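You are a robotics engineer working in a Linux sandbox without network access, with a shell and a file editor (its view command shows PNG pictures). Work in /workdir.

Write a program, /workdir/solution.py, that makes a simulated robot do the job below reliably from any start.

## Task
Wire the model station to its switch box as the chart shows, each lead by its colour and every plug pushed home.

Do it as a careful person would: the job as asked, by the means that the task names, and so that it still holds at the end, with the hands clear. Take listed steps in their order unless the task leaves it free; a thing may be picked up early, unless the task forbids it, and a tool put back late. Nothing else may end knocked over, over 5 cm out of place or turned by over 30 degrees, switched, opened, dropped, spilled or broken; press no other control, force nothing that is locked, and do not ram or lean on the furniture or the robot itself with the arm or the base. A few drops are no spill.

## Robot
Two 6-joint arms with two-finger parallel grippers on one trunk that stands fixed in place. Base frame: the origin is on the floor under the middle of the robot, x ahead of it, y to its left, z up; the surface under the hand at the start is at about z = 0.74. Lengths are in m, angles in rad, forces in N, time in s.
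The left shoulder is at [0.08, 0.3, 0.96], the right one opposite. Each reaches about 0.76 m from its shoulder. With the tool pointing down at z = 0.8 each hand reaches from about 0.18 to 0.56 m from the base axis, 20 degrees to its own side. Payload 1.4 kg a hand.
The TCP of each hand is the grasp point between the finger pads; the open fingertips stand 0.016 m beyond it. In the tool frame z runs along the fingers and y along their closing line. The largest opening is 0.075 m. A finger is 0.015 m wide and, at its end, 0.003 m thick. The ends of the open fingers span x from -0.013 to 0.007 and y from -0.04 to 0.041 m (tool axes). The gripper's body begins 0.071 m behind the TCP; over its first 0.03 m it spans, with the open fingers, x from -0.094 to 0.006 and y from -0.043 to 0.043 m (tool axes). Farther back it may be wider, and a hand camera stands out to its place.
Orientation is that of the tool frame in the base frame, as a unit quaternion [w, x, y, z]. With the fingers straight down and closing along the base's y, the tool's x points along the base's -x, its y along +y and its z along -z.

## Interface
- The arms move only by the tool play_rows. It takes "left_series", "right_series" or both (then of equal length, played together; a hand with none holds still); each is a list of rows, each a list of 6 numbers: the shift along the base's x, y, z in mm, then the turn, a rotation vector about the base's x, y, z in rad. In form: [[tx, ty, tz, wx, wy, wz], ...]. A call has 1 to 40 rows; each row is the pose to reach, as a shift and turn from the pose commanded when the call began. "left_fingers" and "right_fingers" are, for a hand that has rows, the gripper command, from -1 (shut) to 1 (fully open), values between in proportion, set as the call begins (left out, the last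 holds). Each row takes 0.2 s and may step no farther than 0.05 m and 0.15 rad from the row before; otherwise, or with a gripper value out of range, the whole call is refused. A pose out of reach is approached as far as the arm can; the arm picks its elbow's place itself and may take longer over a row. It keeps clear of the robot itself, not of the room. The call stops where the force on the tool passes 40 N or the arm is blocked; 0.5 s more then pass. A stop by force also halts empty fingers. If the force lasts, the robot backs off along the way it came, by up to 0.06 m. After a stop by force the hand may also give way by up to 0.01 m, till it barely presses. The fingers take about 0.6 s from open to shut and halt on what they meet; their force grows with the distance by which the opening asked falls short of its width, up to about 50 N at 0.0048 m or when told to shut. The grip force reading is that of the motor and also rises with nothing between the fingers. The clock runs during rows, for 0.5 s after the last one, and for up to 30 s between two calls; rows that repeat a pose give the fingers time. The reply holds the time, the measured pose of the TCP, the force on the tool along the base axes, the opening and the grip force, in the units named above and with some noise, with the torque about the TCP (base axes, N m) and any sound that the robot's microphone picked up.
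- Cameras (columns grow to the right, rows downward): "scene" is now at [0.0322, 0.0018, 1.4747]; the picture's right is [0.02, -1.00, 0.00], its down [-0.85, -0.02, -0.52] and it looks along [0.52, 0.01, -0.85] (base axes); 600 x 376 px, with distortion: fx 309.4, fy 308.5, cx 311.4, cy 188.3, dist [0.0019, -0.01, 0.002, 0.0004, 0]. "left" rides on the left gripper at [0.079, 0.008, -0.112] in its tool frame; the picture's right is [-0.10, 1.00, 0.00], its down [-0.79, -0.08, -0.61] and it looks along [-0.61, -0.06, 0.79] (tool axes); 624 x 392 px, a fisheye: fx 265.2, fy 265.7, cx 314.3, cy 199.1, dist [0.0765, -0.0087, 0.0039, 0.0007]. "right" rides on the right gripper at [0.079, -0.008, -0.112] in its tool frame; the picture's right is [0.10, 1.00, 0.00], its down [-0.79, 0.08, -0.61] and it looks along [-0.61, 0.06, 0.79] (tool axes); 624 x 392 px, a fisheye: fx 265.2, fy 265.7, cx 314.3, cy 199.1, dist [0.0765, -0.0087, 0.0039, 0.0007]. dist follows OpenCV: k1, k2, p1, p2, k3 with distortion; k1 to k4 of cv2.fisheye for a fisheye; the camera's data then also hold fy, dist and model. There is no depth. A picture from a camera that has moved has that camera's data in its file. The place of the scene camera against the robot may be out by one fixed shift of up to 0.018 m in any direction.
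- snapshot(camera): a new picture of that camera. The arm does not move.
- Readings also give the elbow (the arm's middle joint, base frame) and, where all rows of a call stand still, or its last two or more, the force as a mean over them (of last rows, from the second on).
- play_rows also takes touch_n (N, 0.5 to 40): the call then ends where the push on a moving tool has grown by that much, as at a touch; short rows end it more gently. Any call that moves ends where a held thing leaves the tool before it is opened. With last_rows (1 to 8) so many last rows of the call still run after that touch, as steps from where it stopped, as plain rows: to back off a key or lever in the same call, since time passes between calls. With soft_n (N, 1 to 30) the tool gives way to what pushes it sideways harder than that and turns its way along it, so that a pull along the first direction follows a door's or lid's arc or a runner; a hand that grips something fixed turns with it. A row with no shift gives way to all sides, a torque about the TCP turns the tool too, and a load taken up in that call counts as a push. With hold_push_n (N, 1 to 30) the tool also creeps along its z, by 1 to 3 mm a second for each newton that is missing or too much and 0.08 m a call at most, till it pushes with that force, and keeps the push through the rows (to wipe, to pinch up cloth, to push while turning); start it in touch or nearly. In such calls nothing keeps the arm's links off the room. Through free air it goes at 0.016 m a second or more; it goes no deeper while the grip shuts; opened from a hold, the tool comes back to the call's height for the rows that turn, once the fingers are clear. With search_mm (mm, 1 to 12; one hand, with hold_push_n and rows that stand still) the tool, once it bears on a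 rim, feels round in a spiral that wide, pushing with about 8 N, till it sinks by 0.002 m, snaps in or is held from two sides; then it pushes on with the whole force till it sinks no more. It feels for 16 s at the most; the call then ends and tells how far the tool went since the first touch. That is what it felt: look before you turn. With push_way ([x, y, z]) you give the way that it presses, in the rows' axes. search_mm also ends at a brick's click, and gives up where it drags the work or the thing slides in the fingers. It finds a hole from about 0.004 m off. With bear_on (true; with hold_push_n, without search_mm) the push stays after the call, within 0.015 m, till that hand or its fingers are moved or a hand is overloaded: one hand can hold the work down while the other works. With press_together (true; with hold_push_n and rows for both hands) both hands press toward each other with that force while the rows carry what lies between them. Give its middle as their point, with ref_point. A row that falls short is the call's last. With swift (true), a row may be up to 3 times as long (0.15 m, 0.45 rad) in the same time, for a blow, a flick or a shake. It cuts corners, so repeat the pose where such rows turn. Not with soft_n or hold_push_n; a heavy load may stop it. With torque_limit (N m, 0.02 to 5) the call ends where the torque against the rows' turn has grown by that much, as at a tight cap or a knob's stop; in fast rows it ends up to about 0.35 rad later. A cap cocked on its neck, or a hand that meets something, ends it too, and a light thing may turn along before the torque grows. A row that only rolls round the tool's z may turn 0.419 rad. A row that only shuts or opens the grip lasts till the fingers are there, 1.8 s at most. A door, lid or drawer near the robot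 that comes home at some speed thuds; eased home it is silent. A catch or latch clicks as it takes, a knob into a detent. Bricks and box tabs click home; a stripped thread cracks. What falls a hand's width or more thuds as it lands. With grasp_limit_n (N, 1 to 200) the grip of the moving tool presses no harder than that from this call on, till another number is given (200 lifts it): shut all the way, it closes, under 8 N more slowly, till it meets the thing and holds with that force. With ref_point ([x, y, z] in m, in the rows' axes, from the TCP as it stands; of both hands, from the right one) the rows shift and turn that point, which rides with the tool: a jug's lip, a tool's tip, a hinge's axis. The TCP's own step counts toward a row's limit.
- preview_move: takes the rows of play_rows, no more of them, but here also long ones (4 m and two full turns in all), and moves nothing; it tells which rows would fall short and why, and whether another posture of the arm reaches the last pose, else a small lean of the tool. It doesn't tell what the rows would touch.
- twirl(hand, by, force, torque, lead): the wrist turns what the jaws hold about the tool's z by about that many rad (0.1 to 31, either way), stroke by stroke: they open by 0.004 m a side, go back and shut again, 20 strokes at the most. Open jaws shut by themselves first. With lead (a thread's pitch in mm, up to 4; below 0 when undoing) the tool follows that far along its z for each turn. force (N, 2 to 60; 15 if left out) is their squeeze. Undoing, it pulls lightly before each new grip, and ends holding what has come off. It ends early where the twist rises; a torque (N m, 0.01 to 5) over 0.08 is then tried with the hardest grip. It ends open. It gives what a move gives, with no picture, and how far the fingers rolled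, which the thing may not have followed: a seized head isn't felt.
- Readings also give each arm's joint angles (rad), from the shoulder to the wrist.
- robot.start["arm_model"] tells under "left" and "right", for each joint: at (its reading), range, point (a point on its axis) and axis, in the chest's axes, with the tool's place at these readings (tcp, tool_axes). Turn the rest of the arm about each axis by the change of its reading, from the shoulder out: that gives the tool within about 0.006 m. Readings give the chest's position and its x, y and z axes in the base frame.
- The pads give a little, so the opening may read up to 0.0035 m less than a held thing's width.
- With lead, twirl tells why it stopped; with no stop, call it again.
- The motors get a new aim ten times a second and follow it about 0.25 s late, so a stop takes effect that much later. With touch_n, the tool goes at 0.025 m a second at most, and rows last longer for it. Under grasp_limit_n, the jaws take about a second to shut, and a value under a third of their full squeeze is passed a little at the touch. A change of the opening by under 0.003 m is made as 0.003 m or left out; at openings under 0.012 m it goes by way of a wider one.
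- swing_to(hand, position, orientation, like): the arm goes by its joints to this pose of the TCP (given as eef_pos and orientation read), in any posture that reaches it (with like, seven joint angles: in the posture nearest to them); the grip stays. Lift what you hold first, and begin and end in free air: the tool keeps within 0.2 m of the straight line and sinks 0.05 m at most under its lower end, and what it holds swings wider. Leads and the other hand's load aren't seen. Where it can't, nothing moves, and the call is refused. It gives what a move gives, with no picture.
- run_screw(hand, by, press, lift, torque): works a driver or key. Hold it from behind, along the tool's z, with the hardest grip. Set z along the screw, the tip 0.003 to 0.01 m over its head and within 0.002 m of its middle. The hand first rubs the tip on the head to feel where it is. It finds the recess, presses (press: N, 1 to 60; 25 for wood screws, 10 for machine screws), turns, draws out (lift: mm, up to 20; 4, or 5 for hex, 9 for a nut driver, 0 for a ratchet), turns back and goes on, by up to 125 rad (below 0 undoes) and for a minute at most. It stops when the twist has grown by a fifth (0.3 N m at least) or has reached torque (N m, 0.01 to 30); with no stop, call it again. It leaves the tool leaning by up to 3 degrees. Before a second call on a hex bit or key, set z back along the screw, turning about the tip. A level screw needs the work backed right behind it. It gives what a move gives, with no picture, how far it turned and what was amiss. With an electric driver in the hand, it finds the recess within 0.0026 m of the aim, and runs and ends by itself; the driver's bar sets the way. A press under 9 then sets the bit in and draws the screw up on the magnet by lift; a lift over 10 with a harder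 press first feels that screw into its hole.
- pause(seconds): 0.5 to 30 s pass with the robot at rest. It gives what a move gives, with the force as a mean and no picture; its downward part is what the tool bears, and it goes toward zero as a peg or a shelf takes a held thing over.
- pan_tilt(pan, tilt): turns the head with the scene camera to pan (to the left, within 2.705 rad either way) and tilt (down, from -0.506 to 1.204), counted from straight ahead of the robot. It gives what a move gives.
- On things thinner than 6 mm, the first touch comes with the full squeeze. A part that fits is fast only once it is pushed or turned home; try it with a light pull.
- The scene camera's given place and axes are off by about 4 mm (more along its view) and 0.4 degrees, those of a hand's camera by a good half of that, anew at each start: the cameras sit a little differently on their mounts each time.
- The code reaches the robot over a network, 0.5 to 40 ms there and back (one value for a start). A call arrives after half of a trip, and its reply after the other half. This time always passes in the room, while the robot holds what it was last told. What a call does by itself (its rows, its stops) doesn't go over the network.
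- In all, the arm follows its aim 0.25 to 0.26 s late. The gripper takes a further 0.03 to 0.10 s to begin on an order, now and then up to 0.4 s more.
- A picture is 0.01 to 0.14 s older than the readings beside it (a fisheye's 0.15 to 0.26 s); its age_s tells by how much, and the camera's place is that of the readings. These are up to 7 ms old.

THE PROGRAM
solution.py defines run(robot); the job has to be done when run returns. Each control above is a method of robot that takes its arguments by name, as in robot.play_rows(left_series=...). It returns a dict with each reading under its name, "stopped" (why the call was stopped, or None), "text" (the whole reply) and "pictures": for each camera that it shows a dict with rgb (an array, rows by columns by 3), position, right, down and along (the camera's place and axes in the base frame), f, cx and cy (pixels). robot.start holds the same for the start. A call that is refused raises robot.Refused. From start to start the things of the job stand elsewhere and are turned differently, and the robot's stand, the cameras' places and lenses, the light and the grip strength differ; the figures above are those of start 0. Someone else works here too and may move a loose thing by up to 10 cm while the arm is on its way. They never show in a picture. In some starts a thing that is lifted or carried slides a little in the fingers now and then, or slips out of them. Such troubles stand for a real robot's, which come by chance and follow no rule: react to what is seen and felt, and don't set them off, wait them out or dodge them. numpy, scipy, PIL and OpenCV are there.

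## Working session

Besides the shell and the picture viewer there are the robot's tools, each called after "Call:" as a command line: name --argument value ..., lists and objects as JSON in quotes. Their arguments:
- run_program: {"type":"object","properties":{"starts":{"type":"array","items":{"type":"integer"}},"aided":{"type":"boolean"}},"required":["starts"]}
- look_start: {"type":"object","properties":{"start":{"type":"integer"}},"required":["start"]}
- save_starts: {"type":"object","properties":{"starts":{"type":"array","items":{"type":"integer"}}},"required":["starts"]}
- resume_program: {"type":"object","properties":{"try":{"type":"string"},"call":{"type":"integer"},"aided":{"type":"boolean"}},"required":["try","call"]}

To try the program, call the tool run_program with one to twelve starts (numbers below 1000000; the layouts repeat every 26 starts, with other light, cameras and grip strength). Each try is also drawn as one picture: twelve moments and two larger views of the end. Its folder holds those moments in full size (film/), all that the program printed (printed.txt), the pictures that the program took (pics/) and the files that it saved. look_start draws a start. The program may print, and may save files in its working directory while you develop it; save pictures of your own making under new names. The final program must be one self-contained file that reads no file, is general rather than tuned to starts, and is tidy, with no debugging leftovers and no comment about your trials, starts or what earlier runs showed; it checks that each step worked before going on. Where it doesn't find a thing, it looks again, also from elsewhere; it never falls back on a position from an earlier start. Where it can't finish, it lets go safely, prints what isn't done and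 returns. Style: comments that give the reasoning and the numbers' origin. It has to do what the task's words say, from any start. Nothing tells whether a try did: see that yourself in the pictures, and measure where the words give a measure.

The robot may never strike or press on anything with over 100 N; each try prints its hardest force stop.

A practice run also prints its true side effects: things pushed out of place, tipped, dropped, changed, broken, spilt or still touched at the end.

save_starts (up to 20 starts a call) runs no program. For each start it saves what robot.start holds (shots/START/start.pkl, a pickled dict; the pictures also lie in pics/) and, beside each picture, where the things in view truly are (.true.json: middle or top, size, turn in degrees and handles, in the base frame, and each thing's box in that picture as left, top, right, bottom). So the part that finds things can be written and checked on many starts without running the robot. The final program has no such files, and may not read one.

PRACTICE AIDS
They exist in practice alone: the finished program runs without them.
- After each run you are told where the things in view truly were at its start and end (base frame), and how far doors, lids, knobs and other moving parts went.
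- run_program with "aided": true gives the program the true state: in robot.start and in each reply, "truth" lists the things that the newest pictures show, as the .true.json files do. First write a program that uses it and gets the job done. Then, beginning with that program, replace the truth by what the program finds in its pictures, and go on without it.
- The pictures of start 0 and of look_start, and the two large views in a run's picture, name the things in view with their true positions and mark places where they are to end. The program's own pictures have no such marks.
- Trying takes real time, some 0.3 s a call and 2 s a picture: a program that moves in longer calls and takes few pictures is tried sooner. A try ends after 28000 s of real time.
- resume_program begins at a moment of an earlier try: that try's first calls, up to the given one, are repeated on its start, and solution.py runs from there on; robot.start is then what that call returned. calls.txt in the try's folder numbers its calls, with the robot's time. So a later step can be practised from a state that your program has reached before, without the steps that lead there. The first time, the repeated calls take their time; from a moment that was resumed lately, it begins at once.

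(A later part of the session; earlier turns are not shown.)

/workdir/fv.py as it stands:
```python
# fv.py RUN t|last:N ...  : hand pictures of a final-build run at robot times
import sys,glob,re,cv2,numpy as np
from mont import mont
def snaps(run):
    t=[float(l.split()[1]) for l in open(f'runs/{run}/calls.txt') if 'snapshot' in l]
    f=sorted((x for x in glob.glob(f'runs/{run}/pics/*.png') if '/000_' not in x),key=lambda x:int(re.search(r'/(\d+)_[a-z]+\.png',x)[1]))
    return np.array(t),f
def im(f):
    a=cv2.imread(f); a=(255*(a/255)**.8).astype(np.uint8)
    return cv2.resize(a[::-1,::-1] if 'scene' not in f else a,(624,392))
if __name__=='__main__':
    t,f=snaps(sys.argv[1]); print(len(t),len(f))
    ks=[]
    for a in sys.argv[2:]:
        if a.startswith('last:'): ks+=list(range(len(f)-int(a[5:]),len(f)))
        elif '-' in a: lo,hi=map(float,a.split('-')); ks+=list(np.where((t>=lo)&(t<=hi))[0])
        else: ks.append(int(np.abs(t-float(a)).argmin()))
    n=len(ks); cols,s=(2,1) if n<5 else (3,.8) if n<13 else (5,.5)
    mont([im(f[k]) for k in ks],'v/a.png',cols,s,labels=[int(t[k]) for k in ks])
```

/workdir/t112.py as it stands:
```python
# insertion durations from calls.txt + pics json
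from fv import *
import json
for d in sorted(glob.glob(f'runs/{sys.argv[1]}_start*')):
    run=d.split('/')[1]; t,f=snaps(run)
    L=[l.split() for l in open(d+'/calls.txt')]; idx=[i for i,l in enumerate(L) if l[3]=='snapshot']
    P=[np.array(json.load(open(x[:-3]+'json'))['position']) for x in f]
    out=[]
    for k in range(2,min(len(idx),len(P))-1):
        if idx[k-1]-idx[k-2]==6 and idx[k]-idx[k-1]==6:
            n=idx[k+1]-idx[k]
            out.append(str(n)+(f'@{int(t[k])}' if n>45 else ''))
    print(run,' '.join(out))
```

Call:
save_starts --starts '[306,332,288,314,286,287,289,290,291,292,293]'

```text
shots/306: start.pkl, pics/000_scene.true.json, pics/000_right.true.json, pics/000_left.true.json
shots/332: start.pkl, pics/000_scene.true.json, pics/000_right.true.json, pics/000_left.true.json
shots/288: start.pkl, pics/000_scene.true.json, pics/000_right.true.json, pics/000_left.true.json
shots/314: start.pkl, pics/000_scene.true.json, pics/000_right.true.json, pics/000_left.true.json
shots/286: start.pkl, pics/000_scene.true.json, pics/000_right.true.json, pics/000_left.true.json
shots/287: start.pkl, pics/000_scene.true.json, pics/000_right.true.json, pics/000_left.true.json
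shots/289: start.pkl, pics/000_scene.true.json, pics/000_right.true.json, pics/000_left.true.json
shots/290: start.pkl, pics/000_scene.true.json, pics/000_right.true.json, pics/000_left.true.json
shots/291: start.pkl, pics/000_scene.true.json, pics/000_right.true.json, pics/000_left.true.json
shots/292: start.pkl, pics/000_scene.true.json, pics/000_right.true.json, pics/000_left.true.json
shots/293: start.pkl, pics/000_scene.true.json, pics/000_right.true.json, pics/000_left.true.json
```

```bash
cd /workdir; OMP_NUM_THREADS=1 python t151.py 059; python t112.py 059
```

```text
059_start280 15 15 15 14 14 15 14 15 14 16 14 15 17 17
059_start286 15 16 15 16 16 15 14 14 14 14 15 15 14 25
059_start287 15 14 14 15 17 15 15 15 14 15 15 16 34 16
059_start288 14 26 16 14 14 16 15 15 15 15 16 14 15 16
059_start289 16 14 16 16 14 15 16 16 14 15 14 15 24 27
059_start290 29 16 14 14 16 17 15 15 16 16 16 15 15 15
059_start291 14 56@334 149@466 76@731 151@870 56@1088 52@1218 17 16 14 17 16 14 15 15 15
059_start292 16 16 15 15 26 15 15 16 14 15 15 16 14 17
059_start293 15 15 16 14 18 17 16 14 15 14 16 14 16 16
059_start306 15 14 15 14 16 17 16 15 15 14 15 25 14 17
059_start314 16 15 16 15 14 17 15 14 15 15 15 24 16 15
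059_start332 44 15 34 14 15 15 14 14 16 14 16 15 28 17
```

View /workdir/v/a.png

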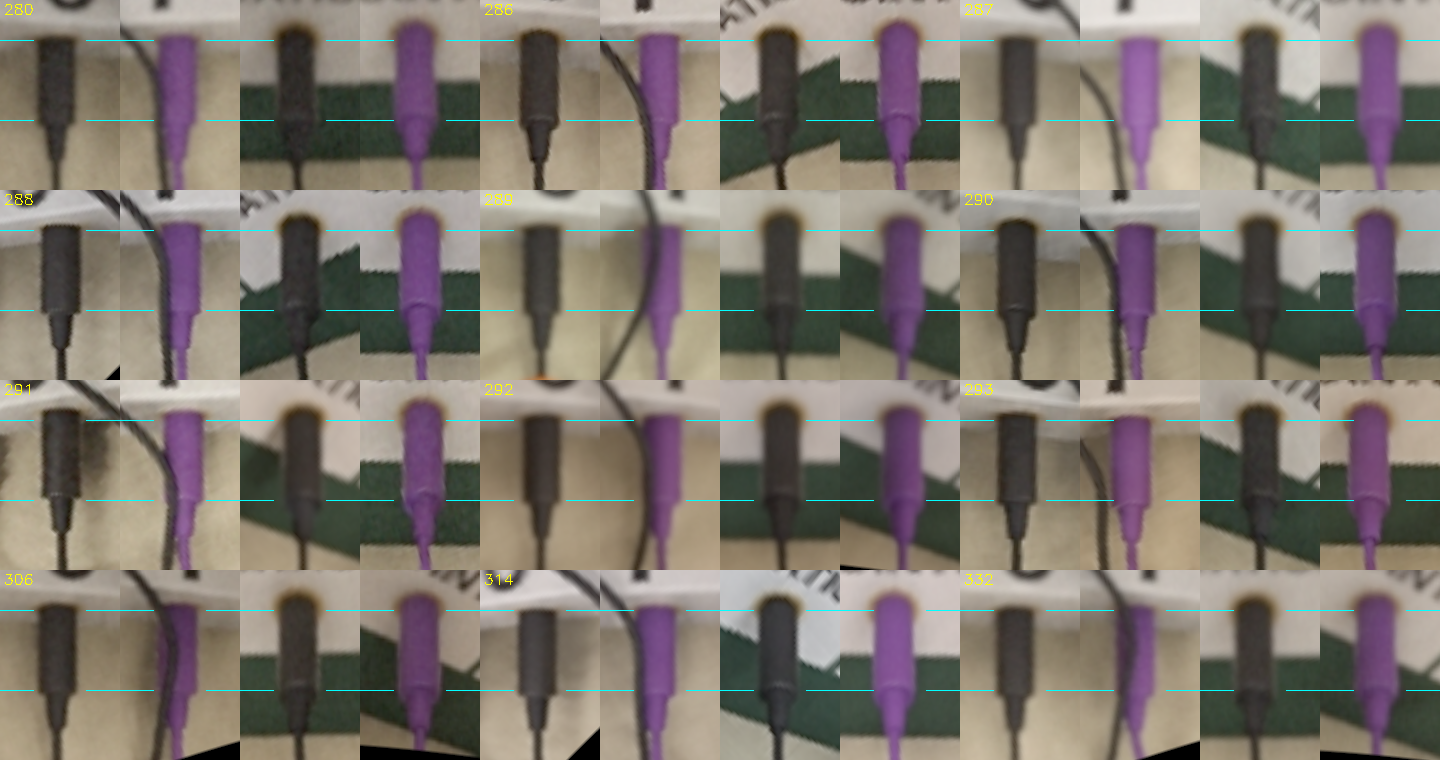

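```bash
cd /workdir && cmp solution.py final_v18.py && echo same && wc -l solution.py && awk 'length>120' solution.py | wc -l && grep -n -i -E "truth|open\(|imwrite|pickle|np\.load|np\.save|start [0-9]|trial|debug|run 0|earlier run" solution.py | head -20; python -m pyflakes solution.py 2>&1 | head
```

```text
same
2124 solution.py
0
637:                    trial = start + [dx, 0, yaw]
638:                    score, shift = self.front.slide(view, trial, sideways, 0)
640:                        best, pose = score, np.r_[self.station.world(shift, trial)[:2], trial[2]]
python3.13: No module named pyflakes
```

```bash
cd /workdir && sed -n 1,420p solution.py
```

```text
"""Wires the model station to its switch box: seven leads, each by its colour, every plug pushed home.

1. The head's camera finds the station. Each hand's camera then looks at the sockets from several sides, which tells
   how far the arm's readings are off; every later picture that shows them refines that.
2. The hands' cameras go over the table and find the loose plugs by colour and outline.
3. Lead by lead, a plug is picked up, touched to the face beside its socket to learn where the pin is, led into the
   hole and pushed until it snaps. Plugs that are in the way or lie badly are first laid elsewhere.
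4. Every plug is looked at once more, and seen to if it stands out.

A step that fails raises a Setback; the hands are then emptied, and the job goes on by looking again.
Lengths are in m, angles in rad and forces in N, unless a comment says otherwise.
"""
import re

import cv2
import numpy as np
from scipy.spatial.transform import Rotation

TABLE = 0.74
UP = np.array([0.0, 0.0, 1.0])
rad = np.radians


# ---------------------------------------------------------------- geometry

def unit(v):
    v = np.asarray(v, float)
    return v / np.linalg.norm(v, axis=-1, keepdims=True)


def rotm(vector):
    return cv2.Rodrigues(np.array(vector, float).reshape(3, 1))[0]


def rotv(matrix):
    return cv2.Rodrigues(np.array(matrix, float))[0].ravel()


def squared_up(columns):
    """The rotation nearest to three rounded axes."""
    u, _, vt = np.linalg.svd(np.array(columns, float).T)
    return u @ vt


def wrap(angle):
    return (angle + np.pi) % (2 * np.pi) - np.pi


def heading(yaw, pitch=0.0):
    yaw, pitch = np.broadcast_arrays(yaw, pitch)
    return np.stack([np.cos(yaw) * np.cos(pitch), np.sin(yaw) * np.cos(pitch), np.sin(pitch)], -1)


def tool_axes(yaw, tilt, lean=0.0):
    """Fingers down, tilted toward the heading yaw and then leant about that heading."""
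    return rotm([0, 0, yaw]) @ rotm([lean, 0, 0]) @ rotm([0, -tilt, 0]) @ np.diag([-1.0, 1.0, -1.0])


def lattice(origin, across, down, nx, ny):
    return origin + np.arange(nx)[None, :, None] * across + np.arange(ny)[:, None, None] * down


def level_lattice(origin, cell, nx, ny):
    return lattice(np.array(origin), np.array([cell, 0, 0]), np.array([0, cell, 0]), nx, ny)


def vertex(three):
    """Offset of a parabola's top from the middle one of three samples."""
    bend = 2 * three[1] - three[0] - three[2]
    return 0.5 * (three[2] - three[0]) / bend if bend > 1e-9 else 0.0


class View:
    """A picture with its camera model; p and R are the camera's place and axes."""

    def __init__(self, picture):
        self.rgb = np.asarray(picture["rgb"], np.float32)
        # Red and blue are enough to tell gold, white, green and black apart.
        self.tone = np.ascontiguousarray(self.rgb[..., ::2])
        # The station's green has a quarter more green than red, in sun and shade alike.
        self.green = np.clip(4 * np.log((self.rgb[..., 1] + 5) / (self.rgb[..., 0] + 5)), 0, 1)
        self.given_p = np.array(picture["position"], float)
        self.given_R = squared_up([picture["right"], picture["down"], picture["along"]])
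        self.p, self.R = self.given_p, self.given_R
        self.f = np.array([picture["f"], picture.get("fy", picture["f"])])
        self.c = np.array([picture["cx"], picture["cy"]])
        self.k = np.array(picture.get("dist", np.zeros(5)), float)
        self.fisheye = picture.get("model") == "fisheye"
        self.free = np.ones(self.rgb.shape[:2], np.uint8)  # pixels that the robot does not cover
        if self.fisheye:
            rows, cols = np.indices(self.free.shape)
            self.free[np.hypot(cols - self.c[0], rows - self.c[1]) > 1.19 * self.f[0]] = 0  # black beyond the lens
        self.maps, self.maybe = {}, {}

    def project(self, points):
        x, y, z = np.moveaxis((np.asarray(points, float) - self.p) @ self.R, -1, 0)
        k = self.k
        if self.fisheye:
            r = np.hypot(x, y) + 1e-12
            t = np.minimum(np.arctan2(r, z), 1.6)
            t2 = t * t
            s = t * (1 + t2 * (k[0] + t2 * (k[1] + t2 * (k[2] + t2 * k[3])))) / r
            return np.stack([x * s, y * s], -1) * self.f + self.c
        z = np.maximum(z, 0.6 * np.hypot(x, y) + 1e-9)  # the lens model folds back far outside the picture
        x, y = x / z, y / z
        r2 = x * x + y * y
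        s = 1 + r2 * (k[0] + r2 * (k[1] + r2 * k[4]))
        return np.stack([x * s + 2 * k[2] * x * y + k[3] * (r2 + 2 * x * x),
                         y * s + k[2] * (r2 + 2 * y * y) + 2 * k[3] * x * y], -1) * self.f + self.c

    @staticmethod
    def pick(image, uv):
        uv = np.asarray(uv, np.float32)
        grid = uv.reshape(-1, uv.shape[-2] if uv.ndim > 2 else 1, 2)
        values = cv2.remap(image, grid, None, cv2.INTER_LINEAR)
        return values.reshape(uv.shape[:-1] + image.shape[2:])

    def sample(self, image, points):
        return self.pick(image, self.project(points))

    def sees(self, points):
        return self.sample(self.free, points) > 0

    def cover(self, corners, margin):
        """Marks the outline of a convex solid, grown by margin pixels, as hidden."""
        hull = cv2.convexHull(np.round(self.project(corners)).astype(np.int32))
        cv2.fillConvexPoly(self.free, hull, 0)
        if margin:
            cv2.polylines(self.free, [hull], True, 0, 2 * margin)


# ---------------------------------------------------------------- arms

JOINTS = [0, 1, 3, 4, 5, 6]  # the model's third joint is a dummy
# N m/rad: the slope of the torque reading over the lag behind the command, pressing on a fixed thing.
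STIFFNESS = np.array([80.0, 80.0, 80.0, 10.0, 10.0, 10.0])
# rad per N m that the joints bend beyond their motors: what the readings move while a plug stands in its socket.
BENDING = np.array([0.0018, 0.0004, 0.0003, 0.004, 0.004, 0.0])
# Corners of one finger in the tool frame: x, thickness, z (measured in side views).
FINGER = np.array([[0.0065, 0.002, 0.015], [-0.004, 0.002, 0.015], [0.007, 0.007, -0.008],
                   [-0.024, 0.007, -0.008], [0.008, 0.030, -0.058], [-0.068, 0.030, -0.058]])
# Points all over its side, so close that no corner of the rig can poke between them.
SKIN = np.vstack([np.linspace(np.linspace(*FINGER[k:k + 2], 7), np.linspace(*FINGER[k + 2:k + 4], 7), rows)
                  for k, rows in ((0, 2), (2, 7))]).reshape(-1, 3)
# The gripper's body, and last the hand's camera and its bracket, which count as balls of 30 mm radius.
HAND = np.array([[x, y, z] for x in np.linspace(-0.094, 0.006, 6) for y in (-0.043, 0, 0.043) for z in (-0.071, -0.11)]
                + [[0.079, 0, -0.112], [0.04, 0, -0.12]])


class Setback(Exception):
    """A step did not work; the job goes on by looking again."""


class Chain:
    """Kinematics of one arm."""

    def __init__(self, model, chest):
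        self.at = np.array(model["at"])[JOINTS]
        self.low, self.high = np.array(model["range"])[JOINTS].T
        self.points = np.array(model["point"])[JOINTS] + chest
        self.axes = unit(np.array(model["axis"])[JOINTS])
        self.tcp = np.array(model["tcp"]) + chest
        self.tool = squared_up(model["tool_axes"])
        self.hand = np.linalg.norm(self.tcp - self.points[3])  # from the wrist to the TCP

    def frames(self, q):
        """The tool's place and axes, and a point on and the direction of each joint's axis."""
        R, t, points, axes = np.eye(3), np.zeros(3), [], []
        for point, axis, angle in zip(self.points, self.axes, q - self.at):
            points.append(R @ point + t)
            axes.append(R @ axis)
            R = R @ rotm(axis * angle)
            t = points[-1] - R @ point
        return R @ self.tcp + t, R @ self.tool, np.array(points), np.array(axes)

    def pose(self, q):
        return self.frames(q)[:2]

    def jacobian(self, q, at):
        _, _, points, axes = self.frames(q)
        return np.vstack([np.cross(axes, at - points).T, axes.T])

    def weight_torques(self, q):
        """Gravity's torque on each joint, for a rough guess of the links' masses (kg)."""
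        p, R, points, axes = self.frames(q)
        links = [(1.0, points[1:3].mean(0)), (0.9, points[2:4].mean(0)), (0.4, points[3:5].mean(0)),
                 (0.4, points[5]), (0.7, p - 0.12 * R[:, 2])]
        torques = np.zeros(6)
        for n, (mass, middle) in enumerate(links, 2):
            torques[:n] += (np.cross(middle - points[:n], -9.8 * mass * UP) * axes[:n]).sum(1)
        return torques

    def solve(self, p, R, q=None):
        """Joint angles for a tool pose, elbow up, whatever the joints' limits; None if out of reach."""
        if np.linalg.norm(p - self.hand * R[:, 2] - self.points[0]) > 0.6:  # far beyond upper arm and forearm
            return None
        if q is None:
            swing = np.arctan2(*(p - self.hand * R[:, 2] - self.points[0])[1::-1])
            roll = wrap(np.arctan2(-R[0, 1], R[1, 1]) - swing)
            q = np.array([swing * self.axes[0, 2], 0.6, 1.4, 0.6, 1.57, -roll * self.axes[0, 2]])
        for _ in range(25):
            at, turned, points, axes = self.frames(q)
            miss = np.r_[p - at, 0.2 * rotv(R @ turned.T)]  # 0.2 m, the hand's length, weighs turn against shift
            if np.abs(miss).max() < 3e-5:
                return q
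            J = np.vstack([np.cross(axes, at - points).T, 0.2 * axes.T])
            step = np.linalg.solve(J.T @ J + 2e-5 * np.eye(6), J.T @ miss)
            q = q + step * min(1.0, 0.5 / np.abs(step).max())
            q[2] = max(q[2], 0.05)
        return None

    def room(self, q):
        """rad left to the nearest joint limit. An elbow is stretched out at 0.3 rad, and gains little reach before."""
        return min((q - self.low).min(), (self.high - q).min(), (q[2] - 0.3) / 2.5)


class Arm:
    """Moves one arm in terms of where its hand truly is."""

    # Unknowns per arm and their spread: joint zeros (rad), sag (rad per N m), camera mount (m, rad).
    MEAN = np.r_[np.zeros(6), 0, 0.002, 0, 0.009, 0.006, 0, np.zeros(6)]
    SPREAD = np.r_[[0.03] * 6, 1e-5, 0.002, 0.002, 0.01, 0.01, 0.01, [0.0025] * 3, [0.004] * 3]

    def __init__(self, robot, side):
        self.robot, self.side = robot, side
        self.sign = 1 if side == "left" else -1
        self.chain = Chain(robot.start["arm_model"][side], np.array(robot.start["chest position"]))
        self.errors = self.MEAN.copy()
        self.rest = (np.zeros(3), np.eye(3))  # what the newest picture showed beyond the model
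        self.read(robot.start)
        self.command = self.q.copy()
        self.lead = np.zeros(6)  # by which the command makes up for friction
        self.bend = np.zeros(6)  # of the joints under the present push
        self.sounds, self.shut, self.still = "", False, True
        self.adrift = False  # after a stop, the pose from which the robot counts its rows is only roughly known

    def read(self, reply):
        R = Rotation.from_quat(np.roll(reply[self.side + "_orientation"], -1)).as_matrix()
        # The pose reads finer than the joint angles do.
        rough = np.array(reply[self.side + "_joint angles"])[JOINTS]
        fine = self.chain.solve(np.array(reply[self.side + "_eef_pos"]), R, rough)
        self.q = rough if fine is None else fine
        self.gap = reply[self.side + "_finger_gap"]
        self.force = np.array(reply[self.side + "_force"])
        self.reply = reply

    def offsets(self, q):
        return self.errors[:6] + self.errors[6:12] * self.chain.weight_torques(q)

    def pose(self, q=None):
        q = self.q - self.bend if q is None else q
        p, R = self.chain.pose(q + self.offsets(q))
        shift, turn = self.rest
        return turn @ p + shift, turn @ R

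    def angles(self, p, R, near=None):
        """Motor angles that truly bring the tool to this pose, or None."""
        shift, turn = self.rest
        q = self.chain.solve(turn.T @ (p - shift), turn.T @ R, near)
        return None if q is None else q - self.offsets(q - self.errors[:6])

    def hull(self, pose, gap):
        """Points on the hand, the fingers' first, and how far it reaches around each."""
        p, R = pose
        points = np.vstack(self.fingers(pose, gap, SKIN) + [HAND @ R.T + p])
        return points, np.r_[np.zeros(len(points) - 2), 0.03, 0.03]

    def spare(self, q, gap=0.028):
        """How far the hand stays off the robot's own body, both truly and by the readings, which the robot goes by.

        The plate and the shoulders on it are as large as preview_move takes them to be.
        """
        points, radii = map(np.concatenate, zip(self.hull(self.chain.pose(q), gap), self.hull(self.pose(q), gap)))
        x, y, z = points.T
        plate = np.linalg.norm(np.maximum([x - 0.16, np.abs(y) - 0.425, z - 0.848], 0), axis=0)
        shoulder = np.linalg.norm(np.maximum([np.hypot(x - 0.06, np.abs(y) - 0.3) - 0.06, z - 1.0], 0), axis=0)
        return (np.minimum(plate, shoulder) - radii).min()

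    def room(self, p, R, gap=0.028):
        """rad left to the joints' limits, with 0.1 m of room to the robot's body counted as one; -1 out of reach."""
        q = self.angles(p, R)
        return -1.0 if q is None else min(self.chain.room(q), self.spare(q, gap) / 0.1)

    def torques(self, q, force, at):
        """What the joints must give for the hand to exert just this force at a point."""
        return self.chain.jacobian(q, at)[:3].T @ force

    def play(self, commands, opening=None, step=0.04, hold=1, **options):
        """Runs the joints through these commands, step m a row at most. False if the robot stopped it."""
        path, last = [], self.command
        for q in commands:
            n = 1
            while True:
                qs = [last + (q - last) * k / n for k in range(n + 1)]
                poses = [self.chain.pose(x) for x in qs]
                # 0.13 rad leaves a margin to the 0.15 rad that a row may turn.
                excess = max(max(np.linalg.norm(b[0] - a[0]) / step, np.linalg.norm(rotv(b[1] @ a[1].T)) / 0.13)
                             for a, b in zip(poses, poses[1:]))
                if excess <= 1:
                    break
                n = int(np.ceil(n * excess))
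            path += list(zip(qs[1:], poses[1:]))
            last = q
        path += path[-1:] * hold
        self.still = hold >= 2
        if opening is not None:
            self.shut = opening == 0
            options[self.side + "_fingers"] = float(np.clip(2 * opening / 0.075 - 1, -1, 1))
        while path:
            p0, R0 = self.chain.pose(self.command)
            # Rotation vectors stay unambiguous while a call turns by well under half a turn.
            count = next((k for k, (_, (_, R)) in enumerate(path[:40]) if np.trace(R @ R0.T) < -0.5), 40)
            rows = [np.r_[1000 * (p - p0), rotv(R @ R0.T)].round(5).tolist() for _, (p, R) in path[:count]]
            self.read(self.robot.play_rows(**{self.side + "_series": rows}, **options))
            self.sounds += "".join(self.reply["text"].partition("heard")[2].splitlines()[:1])
            done = len(rows)
            if self.reply["stopped"] or "out of reach" in self.reply["text"]:
                self.adrift = True
                # A row that the robot reaches only with a small lean of the tool ends the call, but counts as played.
                short = re.search(r"\(row (\d+):.*short by ([\d.]+) m and ([\d.]+) rad", self.reply["text"])
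                if self.reply["stopped"] or not short or float(short[2]) > 0.003 or float(short[3]) > 0.1:
                    self.command, self.bend = self.q.copy(), np.zeros(6)
                    return False
                done = int(short[1])
            self.command, path = path[done - 1][0], path[done:]
        return True

    def swing(self, p, R):
        """The one move that takes a whole pose and not a shift, after which the command is known again."""
        q, like = self.near(p, R), np.zeros(7)
        like[JOINTS] = q
        p, R = self.chain.pose(q)
        self.read(self.robot.swing_to(hand=self.side, position=p.tolist(), like=like.tolist(),
                                      orientation=np.roll(Rotation.from_matrix(R).as_quat(), 1).tolist()))
        self.adrift = bool(self.reply["stopped"])
        self.command = self.q.copy() if self.adrift else q

    def move(self, commands, **options):
        """A move through free air, which nothing should stop or hold back."""
        self.bend = np.zeros(6)
        if not self.play(commands, **options):
            raise Setback("the arm was stopped")
        self.lead = np.clip(0.7 * (self.command - self.q), -0.02, 0.02)

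    def lag(self):
        return np.linalg.norm(self.chain.pose(self.command)[0] - self.chain.pose(self.q)[0])

    def grip(self, opening):
        for _ in range(2):  # a stop by force halts the fingers too
            if self.play([self.command], opening=opening, hold=5):  # 1.2 s: the fingers may begin 0.5 s late
                break

    def path(self, poses):
        """Commands that lead through tool poses on straight lines."""
        p0, q, commands = self.pose()[0], self.q, []
        for p, R in poses:
            end = self.angles(p, R)
            if end is None:
                raise Setback("out of reach")
            start, n = q, int(np.ceil(max(np.linalg.norm(p - p0) / 0.04, np.abs(end - q).max() / 0.4)))
            for k in np.arange(1, n) / n:
                # The turn follows the joints, so that the wrist goes round the way it can.
                between = start + (end - start) * k
                q = self.angles(p0 + (p - p0) * k, self.pose(between)[1], between)
                commands.append(between if q is None or self.chain.room(q) < 0 else q)
            commands.append(end)
            q, p0 = end, p
        return commands

    def go(self, poses, **options):
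        self.move(self.path(poses), **options)

    def near(self, p, R):
        q = self.angles(p, R, self.q)
        if q is None:
            raise Setback("out of reach")
        return q

    def step(self, p, R):
        """A small move. Friction stops the joints short, so the command learns to lead by most of what is missed."""
        goal, lead = self.near(p, R), self.lead
        self.move([goal + lead], step=0.012)
        self.lead = np.clip(lead + 0.7 * (goal - self.q), -0.02, 0.02)

    def settle(self, p, R, within=0.0008):
        for _ in range(5):
            self.step(p, R)
            if np.linalg.norm(self.pose()[0] - p) < within:
                break

    def press(self, poses, force, at, step=0.008):
        """Exerts a force, acting at the tool's point at, in poses that are already in touch.

        Commanding the tool deeper would fold the soft wrist; each joint is given just its own share instead.
        """
        commands = []
        for p, R in poses:
            q = self.near(p, R)
            torques = self.torques(q, force, p + R @ at)
            self.bend = BENDING * torques
            commands.append(q + self.lead + torques / STIFFNESS + self.bend)
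        return self.play(commands, step=step, hold=2)

    def strength(self, q, way, at):
        """The hardest push in N, up to 30. An arm counts as blocked once it lags by 0.2 m, or its wrist by 0.5 rad."""
        give = self.torques(q, way, at) * (1 / STIFFNESS + BENDING)
        here = self.chain.pose(q)[0]
        return next((force for force in range(30, 0, -1)
                     if self.chain.room(q + force * give) > 0.03 and np.abs(force * give).max() < 0.42
                     and np.linalg.norm(self.chain.pose(q + force * give)[0] - here) < 0.17), 0)

    def fingers(self, pose=None, gap=None, shape=FINGER):
        """Points on the inner and outer sides of both fingers, in the base frame."""
        p, R = pose or self.pose()
        half = (self.gap if gap is None else gap) / 2
        points = np.vstack([shape * [1, 0, 1], shape]) + [0, half, 0]
        return [(points * [1, s, 1]) @ R.T + p for s in (1, -1)]

    def place(self, view):
        """Puts a picture's camera where the model of the arm's errors says it is."""
```

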